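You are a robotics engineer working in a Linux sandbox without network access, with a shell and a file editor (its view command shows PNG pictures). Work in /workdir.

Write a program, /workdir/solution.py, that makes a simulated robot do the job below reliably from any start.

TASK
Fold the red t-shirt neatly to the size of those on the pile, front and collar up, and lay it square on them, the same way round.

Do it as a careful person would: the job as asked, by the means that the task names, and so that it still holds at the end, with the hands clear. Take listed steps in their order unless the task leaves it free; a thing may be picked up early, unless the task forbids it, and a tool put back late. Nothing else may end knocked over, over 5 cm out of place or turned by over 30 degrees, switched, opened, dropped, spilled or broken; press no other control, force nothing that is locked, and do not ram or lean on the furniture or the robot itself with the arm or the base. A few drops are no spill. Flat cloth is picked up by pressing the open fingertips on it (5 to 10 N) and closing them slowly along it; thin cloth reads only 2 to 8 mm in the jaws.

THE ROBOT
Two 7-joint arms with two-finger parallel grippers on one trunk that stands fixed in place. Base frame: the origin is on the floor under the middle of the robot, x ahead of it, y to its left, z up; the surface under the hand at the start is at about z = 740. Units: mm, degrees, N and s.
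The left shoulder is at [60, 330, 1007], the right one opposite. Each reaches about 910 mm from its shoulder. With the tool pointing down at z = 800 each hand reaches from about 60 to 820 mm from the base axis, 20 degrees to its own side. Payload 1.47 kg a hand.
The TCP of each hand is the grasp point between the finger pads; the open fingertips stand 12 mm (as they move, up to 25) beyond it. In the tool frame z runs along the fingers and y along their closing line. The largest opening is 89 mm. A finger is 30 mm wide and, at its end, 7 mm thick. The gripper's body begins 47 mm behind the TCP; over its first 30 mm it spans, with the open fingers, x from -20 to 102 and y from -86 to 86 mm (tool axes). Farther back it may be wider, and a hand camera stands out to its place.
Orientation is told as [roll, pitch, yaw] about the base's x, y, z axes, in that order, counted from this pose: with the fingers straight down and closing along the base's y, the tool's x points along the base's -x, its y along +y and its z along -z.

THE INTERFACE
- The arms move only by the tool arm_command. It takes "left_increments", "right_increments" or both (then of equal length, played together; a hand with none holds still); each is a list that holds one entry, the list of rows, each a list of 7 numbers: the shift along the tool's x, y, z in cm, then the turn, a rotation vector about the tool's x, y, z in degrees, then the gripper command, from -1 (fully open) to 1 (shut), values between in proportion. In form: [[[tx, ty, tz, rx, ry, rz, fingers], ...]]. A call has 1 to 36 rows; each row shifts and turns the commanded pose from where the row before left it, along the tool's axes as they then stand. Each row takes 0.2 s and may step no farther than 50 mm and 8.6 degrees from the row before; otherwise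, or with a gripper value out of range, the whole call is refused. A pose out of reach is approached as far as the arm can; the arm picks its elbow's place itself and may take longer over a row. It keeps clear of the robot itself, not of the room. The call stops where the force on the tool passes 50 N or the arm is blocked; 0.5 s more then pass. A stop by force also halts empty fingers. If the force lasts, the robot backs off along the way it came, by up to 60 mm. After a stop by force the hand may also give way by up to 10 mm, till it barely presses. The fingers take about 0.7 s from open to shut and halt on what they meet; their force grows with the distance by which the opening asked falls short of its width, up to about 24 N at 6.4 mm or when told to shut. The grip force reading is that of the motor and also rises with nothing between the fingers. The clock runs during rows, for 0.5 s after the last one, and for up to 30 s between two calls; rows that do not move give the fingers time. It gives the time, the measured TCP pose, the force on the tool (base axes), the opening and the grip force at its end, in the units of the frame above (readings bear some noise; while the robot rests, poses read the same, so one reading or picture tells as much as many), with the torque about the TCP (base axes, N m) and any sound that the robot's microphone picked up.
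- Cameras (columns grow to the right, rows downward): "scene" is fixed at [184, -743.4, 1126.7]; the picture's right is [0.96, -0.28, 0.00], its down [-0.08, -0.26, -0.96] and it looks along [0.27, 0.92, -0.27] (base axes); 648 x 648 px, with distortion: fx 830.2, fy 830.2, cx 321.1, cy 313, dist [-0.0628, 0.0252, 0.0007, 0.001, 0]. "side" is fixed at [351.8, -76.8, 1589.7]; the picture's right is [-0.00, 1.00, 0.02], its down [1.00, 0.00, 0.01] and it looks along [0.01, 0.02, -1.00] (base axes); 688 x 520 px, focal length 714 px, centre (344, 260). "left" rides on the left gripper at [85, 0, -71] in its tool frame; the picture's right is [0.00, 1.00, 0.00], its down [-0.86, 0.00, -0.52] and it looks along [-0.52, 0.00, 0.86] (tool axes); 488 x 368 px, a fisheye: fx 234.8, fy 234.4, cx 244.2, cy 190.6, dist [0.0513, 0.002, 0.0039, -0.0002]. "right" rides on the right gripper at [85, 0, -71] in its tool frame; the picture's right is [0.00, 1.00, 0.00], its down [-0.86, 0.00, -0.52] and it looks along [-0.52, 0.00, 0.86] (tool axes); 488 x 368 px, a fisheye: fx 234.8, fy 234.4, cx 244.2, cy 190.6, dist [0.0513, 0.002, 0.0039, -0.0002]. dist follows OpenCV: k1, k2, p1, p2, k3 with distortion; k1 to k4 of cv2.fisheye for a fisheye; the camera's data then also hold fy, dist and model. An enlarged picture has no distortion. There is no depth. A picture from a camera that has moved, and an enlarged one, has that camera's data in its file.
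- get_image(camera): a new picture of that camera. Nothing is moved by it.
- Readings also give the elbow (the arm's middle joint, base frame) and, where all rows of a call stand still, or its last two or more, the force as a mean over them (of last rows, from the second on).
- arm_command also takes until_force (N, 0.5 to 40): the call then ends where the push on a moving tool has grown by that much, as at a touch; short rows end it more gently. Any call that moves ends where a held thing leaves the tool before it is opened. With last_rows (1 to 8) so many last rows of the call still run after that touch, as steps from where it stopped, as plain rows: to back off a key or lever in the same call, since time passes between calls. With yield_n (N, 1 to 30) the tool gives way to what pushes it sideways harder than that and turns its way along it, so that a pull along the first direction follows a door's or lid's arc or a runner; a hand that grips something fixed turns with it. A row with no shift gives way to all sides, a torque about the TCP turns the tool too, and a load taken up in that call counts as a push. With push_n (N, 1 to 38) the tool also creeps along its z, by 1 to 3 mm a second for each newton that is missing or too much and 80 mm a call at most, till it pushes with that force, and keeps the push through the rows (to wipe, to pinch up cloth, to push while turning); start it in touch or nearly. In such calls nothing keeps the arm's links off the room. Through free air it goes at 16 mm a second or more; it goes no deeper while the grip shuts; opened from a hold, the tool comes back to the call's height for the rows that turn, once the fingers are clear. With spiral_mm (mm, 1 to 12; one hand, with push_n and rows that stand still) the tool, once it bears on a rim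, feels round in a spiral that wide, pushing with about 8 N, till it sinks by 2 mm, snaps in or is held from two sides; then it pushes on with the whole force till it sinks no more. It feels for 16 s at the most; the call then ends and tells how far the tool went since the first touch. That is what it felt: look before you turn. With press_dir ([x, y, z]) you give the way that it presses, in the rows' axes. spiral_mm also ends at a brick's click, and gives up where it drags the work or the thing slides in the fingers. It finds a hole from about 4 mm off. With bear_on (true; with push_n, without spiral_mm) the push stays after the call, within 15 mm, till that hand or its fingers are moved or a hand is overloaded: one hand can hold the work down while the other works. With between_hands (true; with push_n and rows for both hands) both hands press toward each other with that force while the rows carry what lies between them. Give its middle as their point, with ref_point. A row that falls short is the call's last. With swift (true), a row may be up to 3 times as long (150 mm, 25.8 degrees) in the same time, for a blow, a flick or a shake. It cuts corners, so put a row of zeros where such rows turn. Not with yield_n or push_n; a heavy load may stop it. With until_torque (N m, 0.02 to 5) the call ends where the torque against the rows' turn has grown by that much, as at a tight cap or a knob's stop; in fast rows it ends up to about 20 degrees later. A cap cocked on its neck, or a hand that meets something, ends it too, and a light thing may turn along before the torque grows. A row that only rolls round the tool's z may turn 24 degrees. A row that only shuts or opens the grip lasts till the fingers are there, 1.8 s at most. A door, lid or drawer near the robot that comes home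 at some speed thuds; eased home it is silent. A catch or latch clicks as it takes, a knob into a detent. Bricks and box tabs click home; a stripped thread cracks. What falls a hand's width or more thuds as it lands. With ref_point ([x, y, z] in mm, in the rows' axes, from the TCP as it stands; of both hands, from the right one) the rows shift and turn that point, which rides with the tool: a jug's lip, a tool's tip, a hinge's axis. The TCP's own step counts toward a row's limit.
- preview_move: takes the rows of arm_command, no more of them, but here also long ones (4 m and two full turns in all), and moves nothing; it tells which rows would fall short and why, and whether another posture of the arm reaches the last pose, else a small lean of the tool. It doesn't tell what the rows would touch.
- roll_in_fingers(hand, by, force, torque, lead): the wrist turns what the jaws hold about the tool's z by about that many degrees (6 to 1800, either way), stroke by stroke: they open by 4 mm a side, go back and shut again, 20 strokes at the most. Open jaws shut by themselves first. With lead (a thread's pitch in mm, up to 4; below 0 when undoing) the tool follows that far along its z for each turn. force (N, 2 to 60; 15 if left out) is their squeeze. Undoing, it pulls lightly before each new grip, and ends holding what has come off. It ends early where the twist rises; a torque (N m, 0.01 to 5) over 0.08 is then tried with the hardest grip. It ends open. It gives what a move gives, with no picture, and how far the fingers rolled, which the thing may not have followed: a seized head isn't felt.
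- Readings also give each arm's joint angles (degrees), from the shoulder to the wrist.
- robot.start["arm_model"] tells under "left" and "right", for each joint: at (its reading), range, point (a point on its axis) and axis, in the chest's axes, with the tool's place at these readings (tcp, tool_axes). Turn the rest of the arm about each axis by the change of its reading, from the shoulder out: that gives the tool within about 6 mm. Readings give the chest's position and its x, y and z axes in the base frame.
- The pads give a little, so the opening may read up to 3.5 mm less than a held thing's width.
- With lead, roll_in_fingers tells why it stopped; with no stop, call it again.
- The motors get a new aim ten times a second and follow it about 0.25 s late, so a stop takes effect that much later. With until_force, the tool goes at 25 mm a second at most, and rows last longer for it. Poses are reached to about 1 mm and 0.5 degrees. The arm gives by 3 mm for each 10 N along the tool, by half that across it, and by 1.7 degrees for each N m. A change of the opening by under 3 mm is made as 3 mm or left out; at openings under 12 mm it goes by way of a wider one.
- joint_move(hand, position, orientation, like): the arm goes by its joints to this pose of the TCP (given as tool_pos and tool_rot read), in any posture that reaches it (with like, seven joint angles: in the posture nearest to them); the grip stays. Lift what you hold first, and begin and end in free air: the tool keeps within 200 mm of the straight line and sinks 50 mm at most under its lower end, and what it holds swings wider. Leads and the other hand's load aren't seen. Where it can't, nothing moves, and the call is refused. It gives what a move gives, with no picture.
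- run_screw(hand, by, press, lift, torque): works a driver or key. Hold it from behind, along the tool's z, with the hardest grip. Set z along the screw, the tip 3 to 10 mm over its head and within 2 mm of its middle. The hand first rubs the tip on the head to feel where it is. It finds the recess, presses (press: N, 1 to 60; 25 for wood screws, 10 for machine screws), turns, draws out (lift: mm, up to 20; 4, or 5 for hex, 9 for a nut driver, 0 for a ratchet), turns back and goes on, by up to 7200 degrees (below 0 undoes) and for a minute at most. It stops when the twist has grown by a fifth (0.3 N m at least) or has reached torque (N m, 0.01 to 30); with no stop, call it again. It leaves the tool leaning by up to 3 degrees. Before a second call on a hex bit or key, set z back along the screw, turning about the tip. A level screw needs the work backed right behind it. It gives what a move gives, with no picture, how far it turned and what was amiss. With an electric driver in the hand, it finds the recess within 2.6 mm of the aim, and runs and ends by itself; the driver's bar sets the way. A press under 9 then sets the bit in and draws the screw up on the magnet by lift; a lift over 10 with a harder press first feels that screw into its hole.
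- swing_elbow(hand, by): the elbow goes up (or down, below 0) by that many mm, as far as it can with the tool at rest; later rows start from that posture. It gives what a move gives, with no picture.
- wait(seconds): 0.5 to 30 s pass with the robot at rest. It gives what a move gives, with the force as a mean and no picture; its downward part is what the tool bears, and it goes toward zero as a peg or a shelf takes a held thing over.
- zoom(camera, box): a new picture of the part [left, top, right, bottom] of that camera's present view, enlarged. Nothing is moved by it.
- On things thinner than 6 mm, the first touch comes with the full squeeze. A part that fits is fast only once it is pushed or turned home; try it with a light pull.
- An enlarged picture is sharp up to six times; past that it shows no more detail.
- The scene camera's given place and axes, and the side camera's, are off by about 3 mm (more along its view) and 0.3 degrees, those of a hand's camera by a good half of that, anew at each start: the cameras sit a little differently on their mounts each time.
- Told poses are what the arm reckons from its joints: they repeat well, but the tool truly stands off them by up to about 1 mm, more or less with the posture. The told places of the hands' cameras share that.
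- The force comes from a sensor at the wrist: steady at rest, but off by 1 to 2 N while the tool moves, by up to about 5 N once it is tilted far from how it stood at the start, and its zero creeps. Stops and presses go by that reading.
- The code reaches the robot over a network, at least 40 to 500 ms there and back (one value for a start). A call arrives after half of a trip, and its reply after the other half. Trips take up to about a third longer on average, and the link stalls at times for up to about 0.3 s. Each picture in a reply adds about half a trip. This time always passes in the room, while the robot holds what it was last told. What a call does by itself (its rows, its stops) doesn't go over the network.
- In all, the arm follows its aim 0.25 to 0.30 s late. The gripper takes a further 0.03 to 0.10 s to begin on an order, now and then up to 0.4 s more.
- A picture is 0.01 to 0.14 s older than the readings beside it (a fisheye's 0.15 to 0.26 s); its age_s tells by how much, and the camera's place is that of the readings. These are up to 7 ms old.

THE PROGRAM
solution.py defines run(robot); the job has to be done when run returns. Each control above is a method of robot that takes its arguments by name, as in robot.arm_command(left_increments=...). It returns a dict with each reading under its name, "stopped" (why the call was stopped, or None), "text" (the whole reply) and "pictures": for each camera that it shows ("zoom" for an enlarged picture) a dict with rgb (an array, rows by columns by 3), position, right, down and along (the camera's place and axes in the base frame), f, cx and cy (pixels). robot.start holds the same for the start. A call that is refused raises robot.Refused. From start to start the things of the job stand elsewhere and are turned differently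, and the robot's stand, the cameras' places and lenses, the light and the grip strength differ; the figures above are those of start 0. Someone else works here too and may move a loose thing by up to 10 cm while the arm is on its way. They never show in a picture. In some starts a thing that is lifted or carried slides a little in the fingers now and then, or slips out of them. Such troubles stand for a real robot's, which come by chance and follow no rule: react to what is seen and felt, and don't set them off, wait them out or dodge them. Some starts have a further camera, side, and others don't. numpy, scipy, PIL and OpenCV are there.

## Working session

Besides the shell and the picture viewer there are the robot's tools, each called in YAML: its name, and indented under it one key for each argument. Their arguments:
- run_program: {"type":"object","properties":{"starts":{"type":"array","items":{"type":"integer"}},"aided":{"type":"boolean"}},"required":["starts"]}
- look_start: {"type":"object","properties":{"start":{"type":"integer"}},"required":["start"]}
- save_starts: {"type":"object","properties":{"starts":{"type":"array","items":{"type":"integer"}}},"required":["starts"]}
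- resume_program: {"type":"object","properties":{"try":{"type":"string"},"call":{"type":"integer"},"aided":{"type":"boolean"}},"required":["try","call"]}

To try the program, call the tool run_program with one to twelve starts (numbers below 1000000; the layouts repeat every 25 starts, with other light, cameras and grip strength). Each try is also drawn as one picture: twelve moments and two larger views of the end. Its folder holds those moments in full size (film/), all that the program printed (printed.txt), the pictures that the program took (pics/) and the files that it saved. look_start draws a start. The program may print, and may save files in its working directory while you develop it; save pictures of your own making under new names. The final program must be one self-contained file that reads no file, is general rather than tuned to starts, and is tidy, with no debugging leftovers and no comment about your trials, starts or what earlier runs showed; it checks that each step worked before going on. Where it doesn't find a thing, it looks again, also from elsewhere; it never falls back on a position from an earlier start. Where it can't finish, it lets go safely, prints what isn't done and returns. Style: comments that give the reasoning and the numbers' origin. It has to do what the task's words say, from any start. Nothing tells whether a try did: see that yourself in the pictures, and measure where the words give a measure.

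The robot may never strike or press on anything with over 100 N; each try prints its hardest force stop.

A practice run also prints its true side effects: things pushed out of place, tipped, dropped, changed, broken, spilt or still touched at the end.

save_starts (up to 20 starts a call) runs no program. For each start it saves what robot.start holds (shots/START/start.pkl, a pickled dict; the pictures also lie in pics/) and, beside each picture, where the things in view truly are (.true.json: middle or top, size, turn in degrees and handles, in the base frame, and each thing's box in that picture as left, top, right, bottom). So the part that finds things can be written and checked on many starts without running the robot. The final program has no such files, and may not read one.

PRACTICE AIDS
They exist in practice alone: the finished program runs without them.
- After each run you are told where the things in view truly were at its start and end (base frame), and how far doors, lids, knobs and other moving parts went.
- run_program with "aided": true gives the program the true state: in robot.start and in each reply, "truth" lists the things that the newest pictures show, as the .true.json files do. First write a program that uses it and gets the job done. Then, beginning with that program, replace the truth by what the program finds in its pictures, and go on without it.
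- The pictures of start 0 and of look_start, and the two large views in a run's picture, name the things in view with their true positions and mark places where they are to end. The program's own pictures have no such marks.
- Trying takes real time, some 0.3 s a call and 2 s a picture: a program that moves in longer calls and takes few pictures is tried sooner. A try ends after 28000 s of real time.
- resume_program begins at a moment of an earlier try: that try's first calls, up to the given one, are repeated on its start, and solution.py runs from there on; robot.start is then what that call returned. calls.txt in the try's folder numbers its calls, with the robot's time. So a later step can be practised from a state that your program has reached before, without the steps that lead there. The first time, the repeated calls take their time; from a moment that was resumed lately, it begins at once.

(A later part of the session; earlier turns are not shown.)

```bash
cd /workdir && wc -l dev/main.py && cat dev/main.py
```

```text
705 dev/main.py
"""Fold the red t-shirt and lay it square on the pile of folded ones.

The shirt stays front up throughout. Each side is pinched along its fold line, lifted so that
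side and sleeve hang, and set down on them. The strip that this leaves is taken by its
shoulders, its hem is set down at the pile's collar end, and it is laid back and forward again:
that folds it in half right on the pile, so no finished packet has to be carried.

Lengths are in mm and angles in degrees. On a garment, a runs from hem to collar, c to the left.
"""
from collections import namedtuple
from contextlib import suppress

import cv2
import numpy as np
from scipy.ndimage import map_coordinates
from scipy.optimize import least_squares
from scipy.spatial.transform import Rotation

HANDS = ("left", "right")
SIDE = {"left": 1, "right": -1}
TABLE = 740
UP = np.array([0, 0, 1.0])
DOWN = np.diag([-1.0, 1, -1])  # the tool's axes at roll = pitch = yaw = 0

# The garments' outlines as (a, c), measured in pictures from above.
OPEN_SIDE = [(0, 182), (290, 182), (281, 220), (384, 276), (441, 183), (452, 161)]
TUCKED_SIDE = [(0, 93), (475, 109)]
COLLAR = [(483, 76), (497, 58), (484, 33), (480, 0), (484, -33), (497, -58), (483, -76)]
FOLDED = np.array([(-104, 90), (-54, 99), (84, 103), (116, 80), (110, -20), (103, -95),
                   (84, -103), (0, -104), (-109, -89), (-116, -30)], float)

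# Where a side is pinched: 4 mm outside the edge it is to get, as the fold's bend takes that up.
# The hem end is made narrower, since it spreads again when it is set down on the pile.
SHOULDER_PINCH = (453, 113)
HEM_PINCH = (22, 98)

# The strip is held this far from its hem, where each side has body, flap and sleeve on top of
# each other. The jaws open so far that they take in the edge and the other sleeve's tip.
HANG = 404
STRIP_OPENING = 44
STRIP_HALF = 84
PINCH_INWARD = 0
LIFT_HALF = 74
LAY_HALF = 81
SPREAD_OPENING = 44
END_A, END_HEIGHT = 40, 22
LAST_WAY = [(-50, 68), (-8, 34), (0, 0)]
# The shut jaws read under 1.6 mm when empty, about 3 on the body alone and 4 to 8 on all layers.
BODY_HOLD, FULL_HOLD = 2.0, 3.8

# The fingertips' way over the pile: a, height over it, half their distance, roll, pitch.
# While the hem half goes down they come back by as much as they sink, which keeps it taut; the
# hem then settles at about a = 90. They end 80 mm, their distance from the neck, short of the
# pile's collar end. None stands for the narrow span at which the strip is carried.
LANDING = 124
LAY_WAY = [(79, 362, 50, 42), (-11, 278, 50, 22), (-100, 190, 36, 10), (-90, 160, 30, 12),
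           (-52, 116, 26, 20)]

Pose = namedtuple("Pose", "position axes opening")


class Trouble(Exception):
    """A step didn't work."""


class Place:
    """Where a garment lies: an origin on the table and its heading from hem to collar."""

    def __init__(self, origin, heading):
        self.origin, self.heading = np.asarray(origin, float)[:2], heading
        cos, sin = np.cos(np.radians(heading)), np.sin(np.radians(heading))
        self.ahead, self.left = np.array([cos, sin, 0]), np.array([-sin, cos, 0])

    def at(self, a, c, z):
        return (np.append(self.origin, z) + np.multiply.outer(a, self.ahead)
                + np.multiply.outer(c, self.left))

    def moved(self, a, c, turn=0):
        return Place(self.at(a, c, 0), (self.heading + turn + 180) % 360 - 180)


# ---------------------------------------------------------------------------------- seeing

class Sight:
    """What pictures of the hand cameras say about points in the room."""

    def __init__(self, pictures):
        self.views = []
        for picture in pictures:
            smooth = cv2.GaussianBlur(picture["rgb"].astype(np.float32), (0, 0), 0.6) + 8
            red, green = smooth[..., 0], smooth[..., 1]
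            # The brightest tenth is table. Taking its tint off removes the camera's colour
            # cast; the cloth then reads about 0.7, and its blurred edge lies at 0.3.
            bright = np.percentile(green, 90)
            redness = np.log(red / green)
            redness -= np.median(redness[green >= bright])
            cloth = np.clip((redness - 0.3) / 0.2, -1, 1)
            # The black fingers and the gripper's body in the last rows hide what is behind.
            dark = (red < 0.35 * bright) & (cloth < 0)
            hidden = cv2.dilate(dark.astype(np.uint8), np.ones((5, 5)))
            hidden[300:] = 1
            self.views.append((picture, cloth, 1.0 - hidden))

    def __call__(self, points):
        """1 for red cloth, -1 for anything else, 0 if unseen; the nearest camera counts."""
        value, nearest = np.zeros(points.shape[:-1]), np.full(points.shape[:-1], np.inf)
        for picture, cloth, shown in self.views:
            ray = points - picture["position"]
            x, y, z = (ray @ picture[axis] for axis in ("right", "down", "along"))
            off = np.maximum(np.hypot(x, y), 1e-9)
            angle = np.arctan2(off, z)
            scale = angle * np.polyval([*picture["dist"][::-1], 1], angle ** 2) / off  # fisheye
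            pixel = [picture["fy"] * y * scale + picture["cy"],
                     picture["f"] * x * scale + picture["cx"]]
            distance = np.linalg.norm(ray, axis=-1)
            best = (angle < 1.1) & (distance < nearest)
            best &= map_coordinates(shown, pixel, order=1) > 0.99
            value[best] = map_coordinates(cloth, pixel, order=1)[best]
            nearest[best] = distance[best]
        return value


def shirt_outline(tucked):
    """The shirt's outline with these sides (1 left, -1 right) tucked under."""
    left, right = (np.array(TUCKED_SIDE if side in tucked else OPEN_SIDE, float) * (1, side)
                   for side in (1, -1))
    return np.vstack([left, COLLAR, right[::-1]])


def border(outline):
    """Points about 8 mm apart along an outline, and the outward normals there."""
    points, normals = [], []
    for p, q in zip(outline, np.roll(outline, -1, axis=0)):
        length = np.linalg.norm(q - p)
        count = int(length // 8) + 1
        points += [p + (q - p) * (k + 0.5) / count for k in range(count)]
        normals += [(q - p)[::-1] * (-1, 1) / length] * count
    return np.array(points), np.array(normals)


def search(sight, outline, z, headings):
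    """The rough place at which the outline holds most cloth and has least in a band round it."""
    cell, band = 6, 5
    xs, ys = np.arange(-200, 1300, cell), np.arange(-1100, 1000, cell)
    seen = sight(Place((0, 0), 0).at(*np.meshgrid(xs, ys, indexing="ij"), z)).astype(np.float32)
    best_score, best = -np.inf, None
    for heading in headings:
        corners = Place((0, 0), heading).at(*outline.T, z)[:, :2] / cell
        low = np.floor(corners.min(0)) - band
        inside = np.zeros((corners.max(0) - low + band + 1).astype(int), np.float32)
        cv2.fillPoly(inside, [np.rint(corners - low).astype(np.int32)[:, ::-1]], 1)
        pattern = 2 * inside - cv2.dilate(inside, np.ones((2 * band + 1, 2 * band + 1)))
        _, score, _, (j, i) = cv2.minMaxLoc(cv2.matchTemplate(seen, pattern, cv2.TM_CCORR))
        if score > best_score:
            best_score, best = score, Place(np.array([xs[i], ys[j]]) - low * cell, heading)
    return best


def edge_offsets(sight, place, points, normals, z, reach):
    """How far out along each normal the cloth ends; nan where no edge shows within reach."""
    steps = np.arange(-reach - 5, reach + 5) + 0.5
    probes = points[:, None] + steps[:, None] * normals[:, None]
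    values = sight(place.at(probes[..., 0], probes[..., 1], z))
    total = np.cumsum(np.pad(values, ((0, 0), (1, 0))), axis=1)
    # 5 mm before a point against 5 mm behind it: 1 at a clean edge, 0.5 at the view's end.
    drop = (2 * total[:, 5:-5] - total[:, :-10] - total[:, 10:]) / 10
    offsets = np.arange(-reach, reach + 1.0)
    nearest = np.argmax(drop - 0.003 * abs(offsets), axis=1)
    return np.where(drop.max(1) > 0.55, offsets[nearest], np.nan)


def fit(sight, place, outline, z):
    """Draws the outline from a rough place onto the cloth's edges; stray edges weigh little."""
    points, normals = border(outline)
    lever = np.radians(points[:, 0] * normals[:, 1] - points[:, 1] * normals[:, 0])
    for reach in (25, 15, 10, 10):
        offsets = edge_offsets(sight, place, points, normals, z, reach)
        found = ~np.isnan(offsets)
        if found.sum() < 10:
            break
        weight = 1 / np.hypot(1, 4 * offsets[found] / reach)
        effect = np.c_[normals, lever][found] * weight[:, None]
        place = place.moved(*np.linalg.lstsq(effect, offsets[found] * weight, rcond=1e-3)[0])
    return place


def match(sight, place, outline, z, margin):
    """The share of the outline in view, and the share of that which has an edge within margin."""
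    points, normals = border(outline)
    inner, outer = (sight(place.at(*(points + d * normals).T, z)) for d in (-margin, margin))
    shown = (inner != 0) & (outer != 0)
    return shown.mean(), ((inner > 0) & (outer < 0)).sum() / max(shown.sum(), 1)


def sticking_out(sight, place, outline, z, margin):
    """The points of the outline beyond which there is still cloth at that distance."""
    points, normals = border(outline)
    return points[sight(place.at(*(points + margin * normals).T, z)) > 0]


def print_middle(sight, place, z):
    """(a, c) of the pale print on a folded shirt, or None if it shows none."""
    a, c = np.meshgrid(np.arange(-100, 91, 2.0), np.arange(-80, 81, 2.0), indexing="ij")
    pale = sight(place.at(a, c, z)) < 0
    # The print covers some 500 of these 2 mm cells.
    return np.array([a[pale].mean(), c[pale].mean()]) if pale.sum() > 150 else None


# ---------------------------------------------------------------------------------- moving

def hand_pose(tip, heading, opening, roll=0, pitch=0, tilt=0):
    """The pose with the fingertips at tip, the jaws closing across the heading and the camera
    on the side that it points to. Roll leans the fingers to the right; pitch (of the rolled
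    hand) and tilt (about the closing line) lean them forward."""
    turn = Rotation.from_euler("ZYX", [heading + 180, pitch, roll], degrees=True)
    axes = (turn * Rotation.from_euler("Y", tilt, degrees=True)).as_matrix() @ DOWN
    # The tips stand 24 mm beyond the TCP; a tilted finger, 30 mm wide, touches with its corner.
    return Pose(tip - axes @ [-15 if tilt else 0, 0, 24], axes, opening)


def camera_pose(camera, heading, pitch=0):
    """The pose that puts the hand's camera, at [85, 0, -71] in the tool, at this point."""
    axes = hand_pose(np.zeros(3), heading, None, pitch=pitch).axes
    return Pose(camera - axes @ [85, 0, -71], axes, None)


def shifted(poses, shift):
    return {hand: pose._replace(position=pose.position + shift) for hand, pose in poses.items()}


def strain(hand, tip, fingers, spare):
    """By how many mm the arm is out of its good range with the fingers in these directions.

    From the arm model: the wrist is 271 mm behind the fingertips and 76 mm off their line, and
    can be 205 to 639 mm from the shoulder. It also has to stay off both arms' columns."""
    wrist = tip - 271 * fingers
    own, other = (wrist - [60, 330 * side, 1007] for side in (SIDE[hand], -SIDE[hand]))
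    along = (own * fingers).sum(-1)
    stretch = np.hypot(along, np.linalg.norm(own - along[..., None] * fingers, axis=-1) - 76)
    faults = (stretch - 639 + spare / 4, 205 + spare / 2 - stretch,
              200 + spare / 2 - np.linalg.norm(own[..., :2], axis=-1),
              240 + spare - np.linalg.norm(other[..., :2], axis=-1))
    return np.maximum(faults, 0).sum(0)


def strip_pair(place, a, z, half, roll, pitch, opening=0, spare=0):
    """Both hands at c = +-half, leaning inward and forward as near to roll and pitch as the
    arms allow. Returns their poses and whether they are in reach."""
    # Upright grippers need 148 mm between them; rolled by 40 degrees, their tips can meet.
    rolls, pitches = np.meshgrid(np.arange(40 if half < 60 else 0, 77.0, 2),
                                 np.arange(-10, 69.0, 2), indexing="ij")
    r, p = np.radians(rolls), np.radians(pitches)
    cost, faults = {}, {}
    for hand in HANDS:
        fingers = (np.multiply.outer(np.cos(r) * np.sin(p), place.ahead)
                   - np.multiply.outer(SIDE[hand] * np.sin(r), place.left)
                   - np.multiply.outer(np.cos(r) * np.cos(p), UP))
        faults[hand] = strain(hand, place.at(a, SIDE[hand] * half, z), fingers, spare)
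        cost[hand] = (rolls - roll) ** 2 + 1000 * faults[hand]
    # Both hands get the same pitch, or the cloth between them would twist.
    j = np.argmin(sum(cost[hand].min(0) for hand in HANDS) + 2 * (pitches[0] - pitch) ** 2)
    poses, in_reach = {}, True
    for hand in HANDS:
        i = np.argmin(cost[hand][:, j])
        in_reach &= faults[hand][i, j] == 0
        tip = place.at(a, SIDE[hand] * (half - 4 * np.sin(r[i, j])), z)  # the pad's thickness
        poses[hand] = hand_pose(tip, place.heading, opening, SIDE[hand] * rolls[i, j],
                                pitches[i, j])
    return poses, in_reach


class Arms:
    """Moves both hands through poses given in the base frame, and checks that they arrive."""

    def __init__(self, robot):
        self.robot, self.reading = robot, robot.start
        self.model = robot.start["arm_model"]
        self.opening = {hand: self.reading[hand + "_width"] for hand in HANDS}

    def hold(self):
        """The thinner of the two jaws' readings."""
        return min(self.reading[hand + "_width"] for hand in HANDS)

    def poses(self, opening=None):
        """Where the hands are now; with another opening, if one is given."""
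        poses = {}
        for hand in HANDS:
            turn = Rotation.from_euler("xyz", self.reading[hand + "_tool_rot"], degrees=True)
            poses[hand] = Pose(np.array(self.reading[hand + "_tool_pos"]),
                               turn.as_matrix() @ DOWN,
                               self.opening[hand] if opening is None else opening)
        return poses

    def look(self, hands=HANDS):
        self.reading = self.robot.wait(seconds=0.5)  # a picture is older than its pose
        return [self.robot.get_image(camera=hand)["pictures"][hand] for hand in hands]

    def increments(self, rows):
        """Rows of poses as arm_command takes them: each relative to the one before."""
        lists = {}
        for hand, last in self.poses().items():
            steps = []
            for row in rows:
                pose = row[hand]
                shift = last.axes.T @ (pose.position - last.position) / 10
                turn = Rotation.from_matrix(last.axes.T @ pose.axes).as_rotvec(degrees=True)
                steps.append([*shift.tolist(), *turn.tolist(),
                              float(np.clip(1 - 2 * pose.opening / 89, -1, 1))])
                last = pose
            lists[hand + "_increments"] = [steps]
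< truncated lines 313-412 >
...   def fly(self, poses):
        """Takes empty hands through free air to these poses. A flight that is refused has the
        other hand in its way, so it is tried again after that one has moved."""
        for make_room in (False, False, True):
            if make_room:
                for hand in HANDS:
                    self.park(hand)
            waiting = [hand for hand, pose in self.poses().items() if hand in poses
                       and (np.linalg.norm(pose.position - poses[hand].position) > 3
                            or not np.allclose(pose.axes, poses[hand].axes, atol=0.03))]
            if all([self.try_flight(hand, poses[hand]) for hand in waiting]):
                return
        raise Trouble("a place is out of the arms' reach")


# ----------------------------------------------------------------------------- the job's steps

def find_shirt(arms, last):
    """Looks for the shirt from above its last place, then from either side of that. Returns
    its place and the sides that are tucked under, with nothing of them showing."""
    middle = last.at(240, 0, 0)[1] if last else 0
    headings = last.heading + np.arange(-40, 41, 4) if last else np.arange(-180, 180, 5)
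    best_score, found = 0.5, None  # with one side in disorder, 0.6 of the outline still matches
    for y in np.clip(middle + np.array([0, 180, -180]), -200, 200):
        # 430 mm up and back to back, the two cameras cover a metre of the table's width.
        arms.fly({hand: camera_pose(np.array([470, y + 92 * SIDE[hand], TABLE + 430]),
                                    -90 * SIDE[hand]) for hand in HANDS})
        sight = Sight(arms.look())
        for state in ((), (1,), (-1,), (1, -1)):
            outline, z = shirt_outline(state), TABLE + 2 + 2 * len(state)
            shirt = fit(sight, search(sight, outline, z, headings), outline, z)
            score = np.prod(match(sight, shirt, outline, z, margin=20))
            if score > best_score:
                out = sticking_out(sight, shirt, shirt_outline((1, -1)), z, margin=22)
                tucked = tuple(side for side in (1, -1) if (side * out[:, 1] > 0).sum() < 3)
                best_score, found = score, (shirt, tucked)
        if best_score > 0.8:
            break
    if found is None:
        raise Trouble("no spread-out red shirt is to be seen")
    return found


def tuck_side(arms, shirt, tucked):
    """Folds one more side with its sleeve under the body. Leaves the shirt as it is if it turns
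    out to lie elsewhere or a pinch catches nothing; the look that follows tells."""
    off_middle = shirt.at(240, 0, 0)[1]
    side = -tucked[0] if tucked else -1 if off_middle > 0 else 1  # first the one nearer the middle
    far, near = HANDS[::side]  # the arm of that side reaches the shoulder, the other the hem

    def pair(inward, height, opening):
        # High up, the far hand leans toward the middle to keep its wrist in reach. Both hands
        # draw 1 mm apart while they hold, to keep the fold line straight.
        roll, pull = 30 * side * np.clip((height - 20) / 150, 0, 1), 0 if opening else 1
        (a0, c0), (a1, c1), z = SHOULDER_PINCH, HEM_PINCH, TABLE + height
        return {far: hand_pose(shirt.at(a0 + pull, side * (c0 - inward), z), shirt.heading,
                               opening, roll=roll, tilt=22),
                near: hand_pose(shirt.at(a1 - pull, side * (c1 - inward), z), shirt.heading,
                                opening)}

    arms.fly(pair(0, 110, 40))
    sight, outline = Sight(arms.look()), shirt_outline(tucked)
    expected, shirt = shirt, fit(sight, shirt, outline, TABLE + 2)
    if (np.linalg.norm(shirt.at(240, 0, 0) - expected.at(240, 0, 0)) > 15
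            or match(sight, shirt, outline, TABLE + 2, margin=12)[1] < 0.5):
        return
    arms.follow([pair(0, 11, 40)], step=40, rest=2)
    arms.pinch()
    if arms.hold() < BODY_HOLD:
        arms.release(40)
        arms.follow([pair(0, 110, 40)], step=40)
        return

    # The pinch gathers 18 mm of the body, so the fold ends that far in. Going on outward draws
    # the body flat, and with the first side also draws the shirt to the middle between the arms.
    end = 18 - (8 if tucked else max(abs(off_middle), 25))
    # At 175 mm the side and sleeve hang free. From 185 mm inward the hands then come down as
    # fast as they go out, so that the sleeve's tip stays where it lands.
    top = max(end + 185, 53)
    lift = [pair(0.08 * top, 30, 0), pair(0.45 * top, 100, 0), pair(top, 175, 0)]
    lay = [pair(top - 25, 143, 0), pair(top - 150, 28, 0), pair(top - 175, 9, 0), pair(end, 6, 0)]
    arms.follow(lift)
    arms.follow(lay)
    arms.release(25, rows=2)
    arms.follow([pair(end - 4, 50, 25), pair(end - 4, 110, 25)], step=40, rest=0)


def find_pile(arms):
    """Returns the pile's place and the height of its top."""
    for hand, y in (("right", -250), ("right", -450), ("left", 250), ("left", 450)):
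        arms.fly({hand: camera_pose(np.array([450, y, TABLE + 430]), -90 * SIDE[hand])})
        sight, z = Sight(arms.look([hand])), TABLE + 35
        pile = search(sight, FOLDED, z, np.arange(-180, 180, 5))
        shown, share = match(sight, pile, FOLDED, z, margin=18)
        mark = print_middle(sight, pile, z)
        if shown < 0.5 or share < 0.8 or mark is None:
            continue
        # The outline is nearly square; the print, at the fold's end, tells the way round.
        pile = pile.moved(0, 0, 90 * round(np.degrees(np.arctan2(-mark[1], -mark[0])) / 90))
        pictures = []
        for c in (60, -60):
            arms.fly({hand: camera_pose(pile.at(-15, c, TABLE + 420), pile.heading, pitch=20)})
            pictures += arms.look([hand])
        # The top is at the height where both pictures put the print at the same spot.
        a, c = np.meshgrid(np.arange(-100, 30, 2.0), np.arange(-60, 61, 2.0))
        one, other = Sight(pictures[:1]), Sight(pictures[1:])
        z = min(range(TABLE + 10, TABLE + 150),
                key=lambda z: np.mean((one(pile.at(a, c, z)) - other(pile.at(a, c, z))) ** 2))
        sight = Sight(pictures)
        pile = fit(sight, pile, FOLDED, z - 2)
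        shown, share = match(sight, pile, FOLDED, z - 2, margin=10)
        if shown > 0.8 and share > 0.8:
            return pile, z + 4  # the collar stands that much over the print
    raise Trouble("no pile of folded shirts is to be seen")


def take_strip(arms, strip, least_hold):
    """Pinches the strip's two edges below the shoulders and lifts it till it hangs free.
    Returns whether both hands hold it well; if not, it lies on the table and they are clear."""
    def pair(a, height, half, roll=0, pitch=0, opening=0):
        return strip_pair(strip, a, TABLE + height, half, roll, pitch, opening)[0]

    arms.fly(pair(HANG, 110, 100))
    sight, z = Sight(arms.look()), TABLE + 6
    points = np.array([(HANG + a, 107 * side) for side in (1, -1) for a in (-15, 0, 15)]
                      + [(484, c) for c in (-15, 0, 15)], float)
    normals = np.repeat([(0, 1), (0, -1), (1, 0)], 3, axis=0)
    edges = edge_offsets(sight, strip, points, normals, z, reach=25).reshape(3, 3)
    if np.isnan(edges).any() or match(sight, strip, shirt_outline((1, -1)), z, 20)[1] < 0.7:
        return False
    left, right, neck = np.median(edges, axis=1)
    strip = strip.moved(neck, (left - right) / 2)
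    half = STRIP_HALF + (left + right) / 2
    arms.follow([pair(HANG, height, half, opening=STRIP_OPENING) for height in (50, 17)],
                step=40, rest=2)
    arms.pinch(inward=-PINCH_INWARD * strip.left)
    # A thin hold lacks the tucked layers, which would fall out and bunch under the shoulder.
    if arms.hold() > least_hold + 1.5:
        down = arms.poses()
        arms.follow([pair(HANG - 5, 45, LIFT_HALF, 14, 10)])
        if arms.hold() > least_hold:
            # Close together, the hands can't pull the cloth out of each other's jaws, and they
            # can lean inward and forward for reach.
            arms.follow([pair(HANG - 50, 160, LIFT_HALF, 36, 36),
                         pair(HANG - 100, HANG + 80, 32, 50, 50)])
            if arms.hold() > least_hold:
                return True
            put_back(arms, strip)
            return False
        arms.follow([down])
    arms.release(STRIP_OPENING)
    arms.follow([shifted(arms.poses(), 100 * UP)], step=40)
    return False


def set_down(arms, place, a, z):
    """Lays the shoulders forward, with the fingertips ending at (a, z), and lets go."""
    arms.follow([strip_pair(place, a + short, z + height, LAY_HALF, 20, 36)[0]
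                 for short, height in LAST_WAY])
    arms.release(SPREAD_OPENING)
    # The fingers leave along their own line, so as not to lift the shoulders.
    back = {hand: pose._replace(position=pose.position - 55 * pose.axes[:, 2])
            for hand, pose in arms.poses().items()}
    clear = strip_pair(place, a - 30, z + 130, 122, 30, 20, SPREAD_OPENING)[0]
    arms.follow([back, clear], step=40, rest=0)


def put_back(arms, strip):
    """Lays the hanging strip out on the table again, hem first, and drags it 30 mm straight."""
    arms.follow([strip_pair(strip, 0, TABLE + HANG + 40, 32, 50, 10)[0]], rest=6)
    arms.follow([strip_pair(strip, 0, TABLE + HANG - 20, 32, 50, 10)[0],
                 strip_pair(strip, 270, TABLE + 190, LAY_HALF, 36, 20)[0]])
    set_down(arms, strip, HANG + 30, TABLE + 8)


def plan_lay(arms, pile, top):
    """Returns the pair of poses from which the pile is seen past the hanging strip, the pair
    at which the hem is set down, its a, and the way on from there."""
    for spare in (0, 20, 45, -20):
        def pair(a, height, half, roll, pitch):
            return strip_pair(pile, a, top + height, half, roll, pitch, spare=spare)

        # The left hand works far across the body; a wider span brings it nearer its shoulder.
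        for half in (32, 42, 50):
            front = next((a for a in range(LANDING, -60, -5)
                          if pair(a, HANG + 15, half, 50, 50)[1]), -60)
            if front >= LANDING - 10:
                break
        viewpoint = pair(-135, HANG + 40, half, 44, 16)[0]
        landing = pair(front, HANG + 15, half, 50, 50)[0]
        way = [pair(a, height, LAY_HALF if height < 200 else half, roll, pitch)[0]
               for a, height, roll, pitch in LAY_WAY if height < 200 or a < front - 15]
        if front > -60 and arms.reaches([viewpoint, landing, *way]):
            return viewpoint, landing, front, way
    raise Trouble("the pile is out of reach")


def carry_to_pile(arms, pile, top):
    """Brings the hanging strip to the pile's near end and looks at the pile once more. Returns
    its place, which is another one if it has been moved, or None if it isn't there."""
    arms.follow([plan_lay(arms, pile, top)[0]])
    sight, z = Sight(arms.look()), top - 6
    for place in (pile, search(sight, FOLDED, z, pile.heading + np.arange(-40, 41, 4))):
        now = fit(sight, place, FOLDED, z)
        shown, share = match(sight, now, FOLDED, z, margin=12)
        if shown > 0.5 and share > 0.6:
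            # This view is slanted, so a small difference says less than the look from above.
            return pile if np.linalg.norm(now.origin - pile.origin) < 10 else now
    return None


def lay_on_pile(arms, pile, top):
    """Sets the hem down at the pile's collar end, and lays the strip back and forward again."""
    _, landing, front, way = plan_lay(arms, pile, top)
    # The hem has to land beyond a = 90. Where the hands can't get that far, a short run-up
    # swings it forward: it then lands half the run-up ahead of them.
    run_up = 0 if front >= 95 else np.clip(2 * (90 - front), 50, 140)
    arms.follow([shifted(landing, 15 * UP - max(run_up, 40) * pile.ahead)])
    # The hanging strip swings about once a second; two seconds bring it to rest.
    arms.follow([shifted(landing, -run_up * pile.ahead)], step=10, rest=10)
    if run_up:
        arms.play([shifted(landing, -share * run_up * pile.ahead) for share in (2 / 3, 1 / 3, 0)]
                  + [shifted(landing, -drop * UP) for drop in (10, 58, 106) if front + drop < 165])
    else:
        way = [shifted(landing, -25 * UP)] + way
    arms.follow(way[:-2])
    check_hem(arms, pile, top)
    arms.follow(way[-2:], rest=0)
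    set_down(arms, pile, END_A, top + END_HEIGHT)


def check_hem(arms, pile, top):
    pass


def inspect(arms, pile, top):
    """Looks at the pile from above and returns what is amiss."""
    arms.park("left")
    arms.fly({"right": camera_pose(pile.at(-15, 0, TABLE + 420), pile.heading, pitch=20)})
    sight, faults = Sight(arms.look(["right"])), []
    if len(sticking_out(sight, pile, FOLDED, top + 20, margin=28)) > 2:
        faults.append("the shirt stands out over the pile's edge by more than 25 mm")
    # The print's middle is 165 mm from the neck, and that belongs at the pile's end, a = 118.
    mark = print_middle(sight, pile, top + 30)
    if mark is None or np.abs(mark - (118 - 165, 0)).max() > 25:
        faults.append("the shirt's front isn't in the middle of the pile")
    return faults


def let_go(arms):
    """After a mishap: lowers what the hands hold before they open, and takes them clear."""
    def to_height(height):
        lowest = min(pose.position[2] for pose in arms.poses().values())
        arms.follow([shifted(arms.poses(), (TABLE + height - lowest) * UP)])

    steps = [lambda: to_height(130)] if min(arms.opening.values()) == 0 else []
    for step in steps + [lambda: arms.release(STRIP_OPENING), lambda: to_height(280)]:
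        with suppress(Trouble, arms.robot.Refused):
            step()


def fold_and_lay(arms):
    """Looks at the shirt and does the step that it needs next, till it lies on the pile. Three
    rounds do if all goes well. Returns the pile's place and the height of its top."""
    shirt, pinches = None, 0
    for _ in range(10):
        shirt, tucked = find_shirt(arms, shirt)
        if len(tucked) < 2:
            tuck_side(arms, shirt, tucked)
            continue
        pile, top = find_pile(arms)
        pinches += 1
        if take_strip(arms, shirt, FULL_HOLD if pinches < 3 else BODY_HOLD):
            pile = carry_to_pile(arms, pile, top)
            if pile and arms.hold() > BODY_HOLD:
                lay_on_pile(arms, pile, top)
                return pile, top
            put_back(arms, shirt)
    raise Trouble("ten rounds didn't bring it there")


def run(robot):
    arms = Arms(robot)
    undone = "the shirt doesn't lie folded on the pile"
    try:
        pile, top = fold_and_lay(arms)
        undone = "the shirt is on the pile, but unchecked"
        faults = inspect(arms, pile, top)
    except (Trouble, robot.Refused) as trouble:
        let_go(arms)
        print(f"Not done: {undone} ({trouble}).")
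        return
    if faults:
        print(f"Not done neatly: {'; '.join(faults)}.")
    else:
        print("The shirt lies folded on the pile.")
```

```bash
cd /workdir && cat dev/hook.py && cat dev/v20.py && cat tmp/k7.py && cat tmp/fin.py && cat tmp/pp.py && cat tmp/w3.py && ls runs | tail -15
```

```text
# ======================================================================= development hook
import pickle, time
def log(*a):
    with open('log.txt','a') as f: f.write(' '.join(map(str,a))+'\n')
def r1(x): return np.round(np.array(x,float),1).tolist()
class Proxy:
    def __init__(s,robot):
        s.r=robot; s.start=robot.start; s.Refused=robot.Refused; s.truth=robot.start.get('truth'); s.n=0; s.t0=time.time(); s.k=0; s.known={}; s.note(s.truth)
    def note(s,t):
        if t is None: return
        s.truth=t['things'] if isinstance(t,dict) else t
        for x in s.truth:
            if x['name']=='red t-shirt': s.known['shirt']=x
            elif x['centre'][2]>762: s.known['pile']=x
    def __getattr__(s,name):
        def call(**kw):
            s.n+=1
            try: o=getattr(s.r,name)(**kw)
            except s.Refused as ex: log(s.n,name,'REFUSED',ex); raise
            s.note(o.get('truth'))
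            if name=='preview_move': log(s.n,'preview',o['text'][:300].replace('\n',' | '))
            elif name=='get_image': s.pic=o['pictures'][kw['camera']]; log(s.n,'image',kw['camera'])
            else: log(s.n,name[:5],len(kw['left_increments'][0]) if 'left_increments' in kw else kw.get('hand'),'push' if 'push_n' in kw else '',f"t={o['time_s']} real={time.time()-s.t0:.0f}",o['stopped'] or '',*[f"| {o[h+'_tool_pos']} w={o[h+'_width']} F={o[h+'_ft_force']}" for h in HANDS],'' if name!='arm_command' or 'row ' not in o['text'] else [l[:200] for l in o['text'].split('\n') if 'row ' in l])
            return o
        return call
    def snap(s,tag,cams):
        pics={c:s.get_image(camera=c)['pictures'][c] for c in cams}; s.k+=1
        pickle.dump(dict(pics=pics,truth=s.truth),open(f'snap_{s.k:02d}_{tag}.pkl','wb'))
def own(pl,p): d=np.array(p[:2])-pl.origin; return r1([d@pl.ahead[:2],d@pl.left[:2]])
def truth_in(pl):
    t=P.known.get('shirt')
    return t and dict(hem=[own(pl,c) for c in t['own_corners'][:2]],neck=own(pl,t['neck']))
def wrap(name,after=None,before=None):
    f=globals()[name]
    def g(*a,**k):
        if before: before(*a,**k)
        out=f(*a,**k)
        if after: after(out,*a,**k)
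        return out
    globals()[name]=g
def after_match(out,sight,place,outline,z,margin):
    log('  MATCH',len(outline),margin,r1(np.array(out)*100))
    if margin==12 and len(outline)==10: log('  PEEK',own(P.pile[0],place.origin),r1(place.heading-P.pile[0].heading))
def after_pile(out,arms):
    t=P.known.get('pile'); P.pile=out
    log('PILE',*out[0].origin,out[0].heading,out[1],t and (own(Place(t['centre'],t['yaw']+90),out[0].origin),r1(out[0].heading-t['yaw']-90)))
wrap('match',after_match)
wrap('find_shirt',lambda out,*a:log('SHIRT',r1(out[0].origin),r1(out[0].heading),out[1],truth_in(out[0])))
wrap('find_pile',after_pile)
wrap('take_strip',lambda out,*a:log('TAKEN',out,truth_in(a[1])),lambda *a:log('STRIP'))
wrap('plan_lay',lambda out,*a:log('PLAN',out[2]))
wrap('print_middle',lambda out,*a:log('  PRINT',out is not None and r1(out)))
wrap('inspect',lambda out,arms,pile,top:log('END',out,truth_in(pile)))
wrap('check_hem',lambda out,arms,pile,top:(P.snap('hem',HANDS),log('HEM',truth_in(pile))))
wrap('put_back',before=lambda *a:log('PUTBACK'))
wrap('let_go',before=lambda *a:log('LETGO'))
_run=run
def run(robot):
    global P
    P=Proxy(robot); rng=np.random.default_rng(int(abs(np.array(robot.start['pictures']['scene']['position'])).sum()*10))
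    v=variant(rng,robot); log('VARIANT',v); globals().update({k:x for k,x in v.items() if k.isupper()})
    _run(P)
    if hasattr(P,'pile'):
        pile=P.pile[0]; arms=Arms(P); arms.reading=P.wait(seconds=.5); P.snap('d',('right',))
        with suppress(Exception):
            arms.fly({'left':hand_pose(pile.at(0,210,840),pile.heading-85,40,tilt=78)}); P.snap('e',('left',))
def variant(rng,robot):
    return [dict(STRIP_HALF=84,STRIP_OPENING=44),dict(STRIP_HALF=81,STRIP_OPENING=50)][rng.integers(2)]
import sys; sys.path.insert(0,'dev')
import main as M, numpy as np, kin, pickle, time
class A:
    def reaches(s,w): return True
def rp(p,pl):
    d=p.axes[:,2]; return round(np.degrees(np.arcsin(abs(d@pl.left)))),round(np.degrees(np.arctan2(d@pl.ahead,-d[2])))
for i,(s,p) in enumerate(kin.layouts()):
    pl=M.Place(p[0]['centre'],p[0]['yaw']+90); t0=time.time(); v,l,f,w=M.plan_lay(A(),pl,781)
    print(i,pl.origin,pl.heading,f,round(np.linalg.norm(l['left'].position-l['right'].position)),' '.join('%d/%d/%d'%(rp(x['left'],pl)[1],rp(x['left'],pl)[0],rp(x['right'],pl)[0]) for x in [v,l]+w),M.strip_pair(pl,-135,781+444,32,44,16)[1])
for x in (204,275):
  st=M.Place((x,10),0)
  for a,z,h,r,p in ((0,444,32,50,10),(0,384,32,50,10),(270,190,81,36,20),(434,8,81,20,36),(304,484,32,50,50)):
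    w,ok=M.strip_pair(st,a,740+z,h,r,p); print(x,a,z,rp(w['left'],st),rp(w['right'],st),ok)
import sys,glob,re; sys.path.insert(0,'tmp')
from geo import *; import pickle
# fin.py RUN : end pictures in the pile's frame, with the pile's box and the +-25 mm boxes
ims=[]; res=float(sys.argv[2]) if len(sys.argv)>2 else .8
for d in sorted(glob.glob(f'runs/{sys.argv[1]}_*'),key=lambda d:int(d.split('start')[1])):
    fs=sorted(glob.glob(d+'/snap_*_d.pkl'))
    if not fs: continue
    s=pickle.load(open(fs[-1],'rb')); log=open(d+'/log.txt').read(); x,y,yaw=map(float,re.search(r'PILE (\S+) (\S+) (\S+)',log).groups())
    u=np.array([np.cos(np.radians(yaw)),np.sin(np.radians(yaw)),0]); v=np.array([-u[1],u[0],0])
    A,C=np.meshgrid(np.arange(185,-185,-res),np.arange(185,-185,-res),indexing='ij'); P=np.array([x,y,803])+A[...,None]*u+C[...,None]*v
    p=s['pics']['right']; U,V,ok=project(p,P); im=cv2.remap(p['rgb'],U.astype('f4'),V.astype('f4'),cv2.INTER_CUBIC)
    im=np.clip(im*(150/np.median(im[200:260,200:260,0])),0,255).astype('u1')
    for m,col in ((0,(0,255,0)),(25,(0,120,255))):
        for sa in (1,-1):
            for sc in (1,-1):
                q=lambda a,c:(int((185-c)/res),int((185-a)/res)); a,c=sa*(122+m),sc*(107.5+m)
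                cv2.line(im,q(a,c),q(a-sa*20,c),col,1); cv2.line(im,q(a,c),q(a,c-sc*20),col,1)
    t=[t for t in (s['truth']['things'] if isinstance(s['truth'],dict) else s['truth']) if t['name']=='red t-shirt'][0]
    cv2.putText(im,d[5:]+f" top {t['top_z']-781:.0f}",(4,14),0,.5,(0,0,0),1); cv2.putText(im,re.search('VARIANT (.*)',log)[1].replace("'",''),(4,im.shape[0]-6),0,.45,(0,0,0),1); ims.append(im)
    cs=(np.array(t['corners'])-[x,y,0]); print(d[5:],'corners',[(int(c@u),int(c@v)) for c in cs],'neck',[int((np.array(t['neck'])-[x,y,0])@k) for k in (u,v)],'top',t['top_z']-781)
while len(ims)%4: ims.append(ims[0]*0)
cv2.imwrite('tmp/o.png',np.vstack([np.hstack(ims[i:i+4]) for i in range(0,len(ims),4)])[:,:,::-1])
import sys,glob,json; sys.path.insert(0,'dev'); sys.path.insert(0,'tmp')
import main as M, numpy as np, cv2, kin
def load(f):
    p=json.load(open(f[:-3]+'json')); p['rgb']=cv2.imread(f)[:,:,::-1]; return p
if __name__=='__main__':
  L=kin.layouts()
  for d in sorted(glob.glob('runs/020_*')):
    t=L[int(d.split('start')[1])%25][1][0]; T=M.Place(t['centre'],t['yaw']+90)
    ps=[load(f) for f in sorted(glob.glob(d+'/pics/*_right.png'))]
    ps=[p for p in ps if p['position'][1]<-200 and p['position'][2]>1150 and p['position'][2]<1175][-5:]
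    out=[]
    for p in ps[:3]:
        S=M.Sight([p]); q=M.fit(S,T,M.FOLDED,775); dd=q.origin-T.origin
        out.append((np.round(M.print_middle(S,T,777),1).tolist(),np.round([dd@T.ahead[:2],dd@T.left[:2],q.heading-T.heading],1).tolist()))
    print(d[9:],*out)
import sys,glob,re
# w3.py RUN : hold widths, half span and tension from the strip's pinch on
for d in sorted(glob.glob(f'runs/{sys.argv[1]}_*'),key=lambda d:int(d.split('start')[1])):
    L=open(d+'/log.txt').read().split('\n'); k=[i for i,l in enumerate(L) if l.startswith('STRIP')]
    if not k: print(d,'no strip'); continue
    out=[]; n=sum('push' in l and float(re.findall(r'w=([\d.]+)',l)[0])<15 for l in L)
    for l in L[k[-1]-1:]:
        if 'arm_c' not in l: continue
        w=list(map(float,re.findall(r'w=([\d.]+)',l))); F=[eval(x) for x in re.findall(r'F=(\[.*?\])',l)]; p=[eval(x) for x in re.findall(r'\| (\[.*?\])',l)]
        if w[0]>20: break
        out.append(f"{w[0]}/{w[1]} T{(F[1][1]-F[0][1])/2:.0f}"+(f" h{((p[0][0]-p[1][0])**2+(p[0][1]-p[1][1])**2)**.5/2:.0f}" if not out else ''))
    print(d[9:].ljust(12),n,' | '.join(out),L[0][8:].replace("'",'')[:90])
019_start70
019_start72
019_start83
020_start1000
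020_start10020
020_start2001
020_start20022
020_start3002
020_start30024
020_start4006
020_start5008
020_start6010
020_start7011
020_start8013
020_start9015
```

```bash
cd /workdir && sed -n 308,416p dev/main.py; python tmp/k7.py
```

```text
                              float(np.clip(1 - 2 * pose.opening / 89, -1, 1))])
                last = pose
            lists[hand + "_increments"] = [steps]
        return lists

    def reaches(self, waypoints):
        reply = self.robot.preview_move(**self.increments(waypoints))
        return "fall short" not in reply["text"]

    def play(self, rows, **options):
        """Runs the rows. If the cloth slips from a hand they go on, as hold() tells of that."""
        while rows:
            part = rows[:36]
            self.reading = self.robot.arm_command(**self.increments(part), **options)
            self.opening = {hand: part[-1][hand].opening for hand in HANDS}
            stopped, now = self.reading["stopped"], self.poses()
            misses = [max(np.linalg.norm(now[hand].position - row[hand].position)
                          for hand in HANDS) for row in part]
            if stopped and "left the tool" not in stopped:
                raise Trouble(f"a move was stopped: {stopped}")
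            if not stopped and misses[-1] > 20 and "push_n" not in options:
                raise Trouble(f"a hand fell short by {misses[-1]:.0f} mm")
            rows = rows[np.argmin(misses) + 1 if stopped else len(part):]

    def follow(self, waypoints, step=25, rest=1, least=1, **options):
        """Along straight lines through the waypoints, in rows of at most step mm and 7 degrees
        (at least so many rows each), and then so many rows at rest."""
        rows, last = [], self.poses()
        for goal in waypoints:
            turn = {h: Rotation.from_matrix(goal[h].axes @ last[h].axes.T).as_rotvec()
                    for h in HANDS}
            shift = {h: goal[h].position - last[h].position for h in HANDS}
            count = max(least, *(np.linalg.norm(shift[h]) / step for h in HANDS),
                        *(np.degrees(np.linalg.norm(turn[h])) / 7 for h in HANDS))
            for share in np.linspace(0, 1, int(np.ceil(count)) + 1)[1:]:
                rows.append({h: Pose(last[h].position + share * shift[h],
                                     Rotation.from_rotvec(share * turn[h]).as_matrix() @ last[h].axes,
                                     (1 - share) * last[h].opening + share * goal[h].opening)
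                             for h in HANDS})
            last = goal
        self.play(rows + [last] * rest, **options)

    def pinch(self, inward=np.zeros(3)):
        """Presses the open tips on the cloth with 7 N and closes them along it, while the left
        hand shifts by inward and the right one the opposite way."""
        for _ in range(4):
            self.follow([self.poses()], least=4, rest=0, push_n=7)
            if min(self.reading[hand + "_ft_force"][2] for hand in HANDS) > 4:
                break
        else:
            raise Trouble("the fingertips didn't come down on the cloth")
        shut = {hand: pose._replace(position=pose.position + SIDE[hand] * inward)
                for hand, pose in self.poses(0).items()}
        self.follow([shut], least=4, rest=0, push_n=7)

    def release(self, opening, rows=4):
        """Opens in place. While the tips touch, that spreads the gathered cloth out again."""
        self.follow([self.poses(opening)], least=rows)

    def posture(self, hand, pose):
        """Joint angles for the pose with the elbow up and the wrist unturned: from there the
        folding moves stay clear of the joints' limits."""
        model = self.model[hand]
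        joints = list(zip(np.array(model["axis"]), np.array(model["point"]), model["at"]))

        def errors(angles):
            position, axes = np.array(model["tcp"]), np.array(model["tool_axes"]).T
            for (axis, point, at), angle in list(zip(joints, angles))[::-1]:
                turn = Rotation.from_rotvec(axis * (angle - at), degrees=True).as_matrix()
                position, axes = point + turn @ (position - point), turn @ axes
            return np.r_[position + self.reading["chest position"] - pose.position,
                         300 * Rotation.from_matrix(axes @ pose.axes.T).as_rotvec()]

        # First guess: the arm in the upright plane through the goal, straighter when it is far.
        x, y = pose.position[:2] - model["point"][0][:2]
        far = np.hypot(x, y)
        guess = np.array([np.degrees(np.arctan2(y, x)) * model["axis"][0][2], 0.17 * (far - 350),
                          0, np.clip(231 - 0.23 * far, 30, 170), 0, 40, 0])
        guess[6] = min(range(-170, 171, 10),
                       key=lambda last: np.linalg.norm(errors([*guess[:6], last])[3:]))
        low, high = np.array(model["range"]).T
        pull = 0.002 * np.array([10, 1, 10, 1, 3, 1, 1])
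        return least_squares(lambda angles: np.r_[errors(angles), pull * (angles - guess)],
                             np.clip(guess, low + 4, high - 4), bounds=(low + 3, high - 3)).x

    def try_flight(self, hand, pose):
        orientation = Rotation.from_matrix(pose.axes @ DOWN).as_euler("xyz", degrees=True)
        try:
            self.reading = self.robot.joint_move(
                hand=hand, position=pose.position.tolist(), orientation=orientation.tolist(),
                like=self.posture(hand, pose).tolist())
        except self.robot.Refused:
            return False
        if self.reading["stopped"]:
            raise Trouble(f"a move was stopped: {self.reading['stopped']}")
        return True

    def park(self, hand):
        """Takes the hand high up in front of its own shoulder, out of the other one's way."""
        side = SIDE[hand]
        return self.try_flight(hand, hand_pose(np.array([430, 330 * side, 1000]), -90 * side, None))

    def fly(self, poses):
        """Takes empty hands through free air to these poses. A flight that is refused has the
        other hand in its way, so it is tried again after that one has moved."""
        for make_room in (False, False, True):
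            if make_room:
                for hand in HANDS:
                    self.park(hand)
0 [ 465. -513.] -7.0 -1 132 18/56/44 64/58/50 10/36/36 12/30/30 20/26/26 True
1 [ 344. -378.] 0.0 124 95 16/58/44 50/50/50 42/50/50 22/50/50 10/36/36 10/34/30 20/34/26 True
2 [ 404. -424.] 2.0 124 95 8/58/44 50/50/50 42/50/50 22/50/50 10/36/36 10/32/30 18/30/26 True
3 [ 432. -365.] -11.0 124 95 16/44/44 50/50/50 42/50/50 22/50/50 10/36/36 12/30/30 20/26/26 True
4 [ 440. -375.] 12.0 124 95 10/56/44 50/50/50 42/50/50 22/50/50 10/36/36 12/30/30 20/28/26 True
5 [ 415. -363.] -4.0 124 95 16/44/44 50/50/50 42/50/50 22/50/50 10/36/36 12/30/30 20/26/26 True
6 [ 455. -434.] 0.0 119 97 16/46/44 66/60/50 42/50/50 22/50/50 10/36/36 12/30/30 20/26/26 True
7 [ 450. -340.] 9.0 124 95 16/44/44 50/50/50 42/50/50 22/50/50 10/36/36 12/30/30 20/26/26 True
8 [ 372. -420.] 9.0 124 95 -10/76/44 50/50/50 42/50/50 22/50/50 2/50/36 2/46/30 12/44/26 False
9 [ 423. -411.] 1.0 124 95 16/52/44 50/50/50 42/50/50 22/50/50 10/36/36 12/30/30 20/26/26 True
10 [ 546. -434.] -15.0 19 131 18/48/44 68/50/50 26/56/50 10/36/36 12/30/30 20/26/26 True
11 [ 432. -511.] 14.0 119 135 -10/64/76 68/74/50 42/56/50 22/50/50 -6/36/36 -4/32/30 6/30/26 False
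12 [ 426. -341.] -14.0 124 95 16/44/44 50/50/50 42/50/50 22/50/50 10/36/36 12/30/30 20/26/26 True
13 [ 521. -482.] 10.0 29 134 18/60/44 62/70/50 22/50/50 10/36/36 12/30/30 20/28/26 True
14 [ 544. -336.] 19.0 124 95 16/44/44 50/50/50 42/50/50 22/50/50 10/36/36 12/30/30 20/26/26 True
15 [ 433. -437.] 24.0 124 95 -10/56/62 50/50/50 42/50/50 16/52/50 -10/30/36 -6/24/30 4/18/26 False
16 [ 423. -307.] 9.0 124 95 16/44/44 50/50/50 42/50/50 22/50/50 10/36/36 12/30/30 20/26/26 True
17 [ 392. -316.] 27.0 124 95 -10/76/44 50/50/50 42/50/50 22/50/50 0/44/36 4/46/30 12/42/26 False
18 [ 414. -414.] -18.0 119 94 16/44/44 68/48/50 42/50/50 22/50/50 10/36/36 12/30/30 20/26/26 True
19 [ 344. -318.] 3.0 124 95 16/46/44 50/50/50 42/50/50 22/50/50 10/36/36 12/30/30 20/26/26 True
20 [ 375. -321.] -16.0 124 95 14/44/54 50/50/50 42/50/50 22/50/50 10/36/36 12/30/30 10/26/30 True
21 [ 374. -400.] -16.0 124 95 16/44/44 50/50/50 42/50/50 22/50/50 10/36/36 12/30/30 20/26/26 True
22 [ 361. -476.] -4.0 124 97 2/74/44 60/62/50 42/50/50 22/50/50 6/46/36 6/42/30 14/38/26 True
23 [ 479. -378.] 14.0 124 95 12/50/44 50/50/50 42/50/50 22/50/50 10/36/36 12/30/30 20/26/26 True
24 [ 508. -425.] 4.0 114 133 16/44/44 64/60/50 42/50/50 22/50/50 10/36/36 12/30/30 20/26/26 True
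204 0 444 (40, -6) (44, -6) True
204 0 384 (40, -6) (44, -6) True
204 270 190 (36, 20) (36, 20) True
204 434 8 (20, 36) (20, 36) True
204 304 484 (50, 50) (50, 50) True
275 0 444 (50, 10) (50, 10) True
275 0 384 (50, 10) (50, 10) True
275 270 190 (36, 20) (36, 20) True
275 434 8 (20, 36) (20, 36) True
275 304 484 (50, 50) (50, 50) True
```

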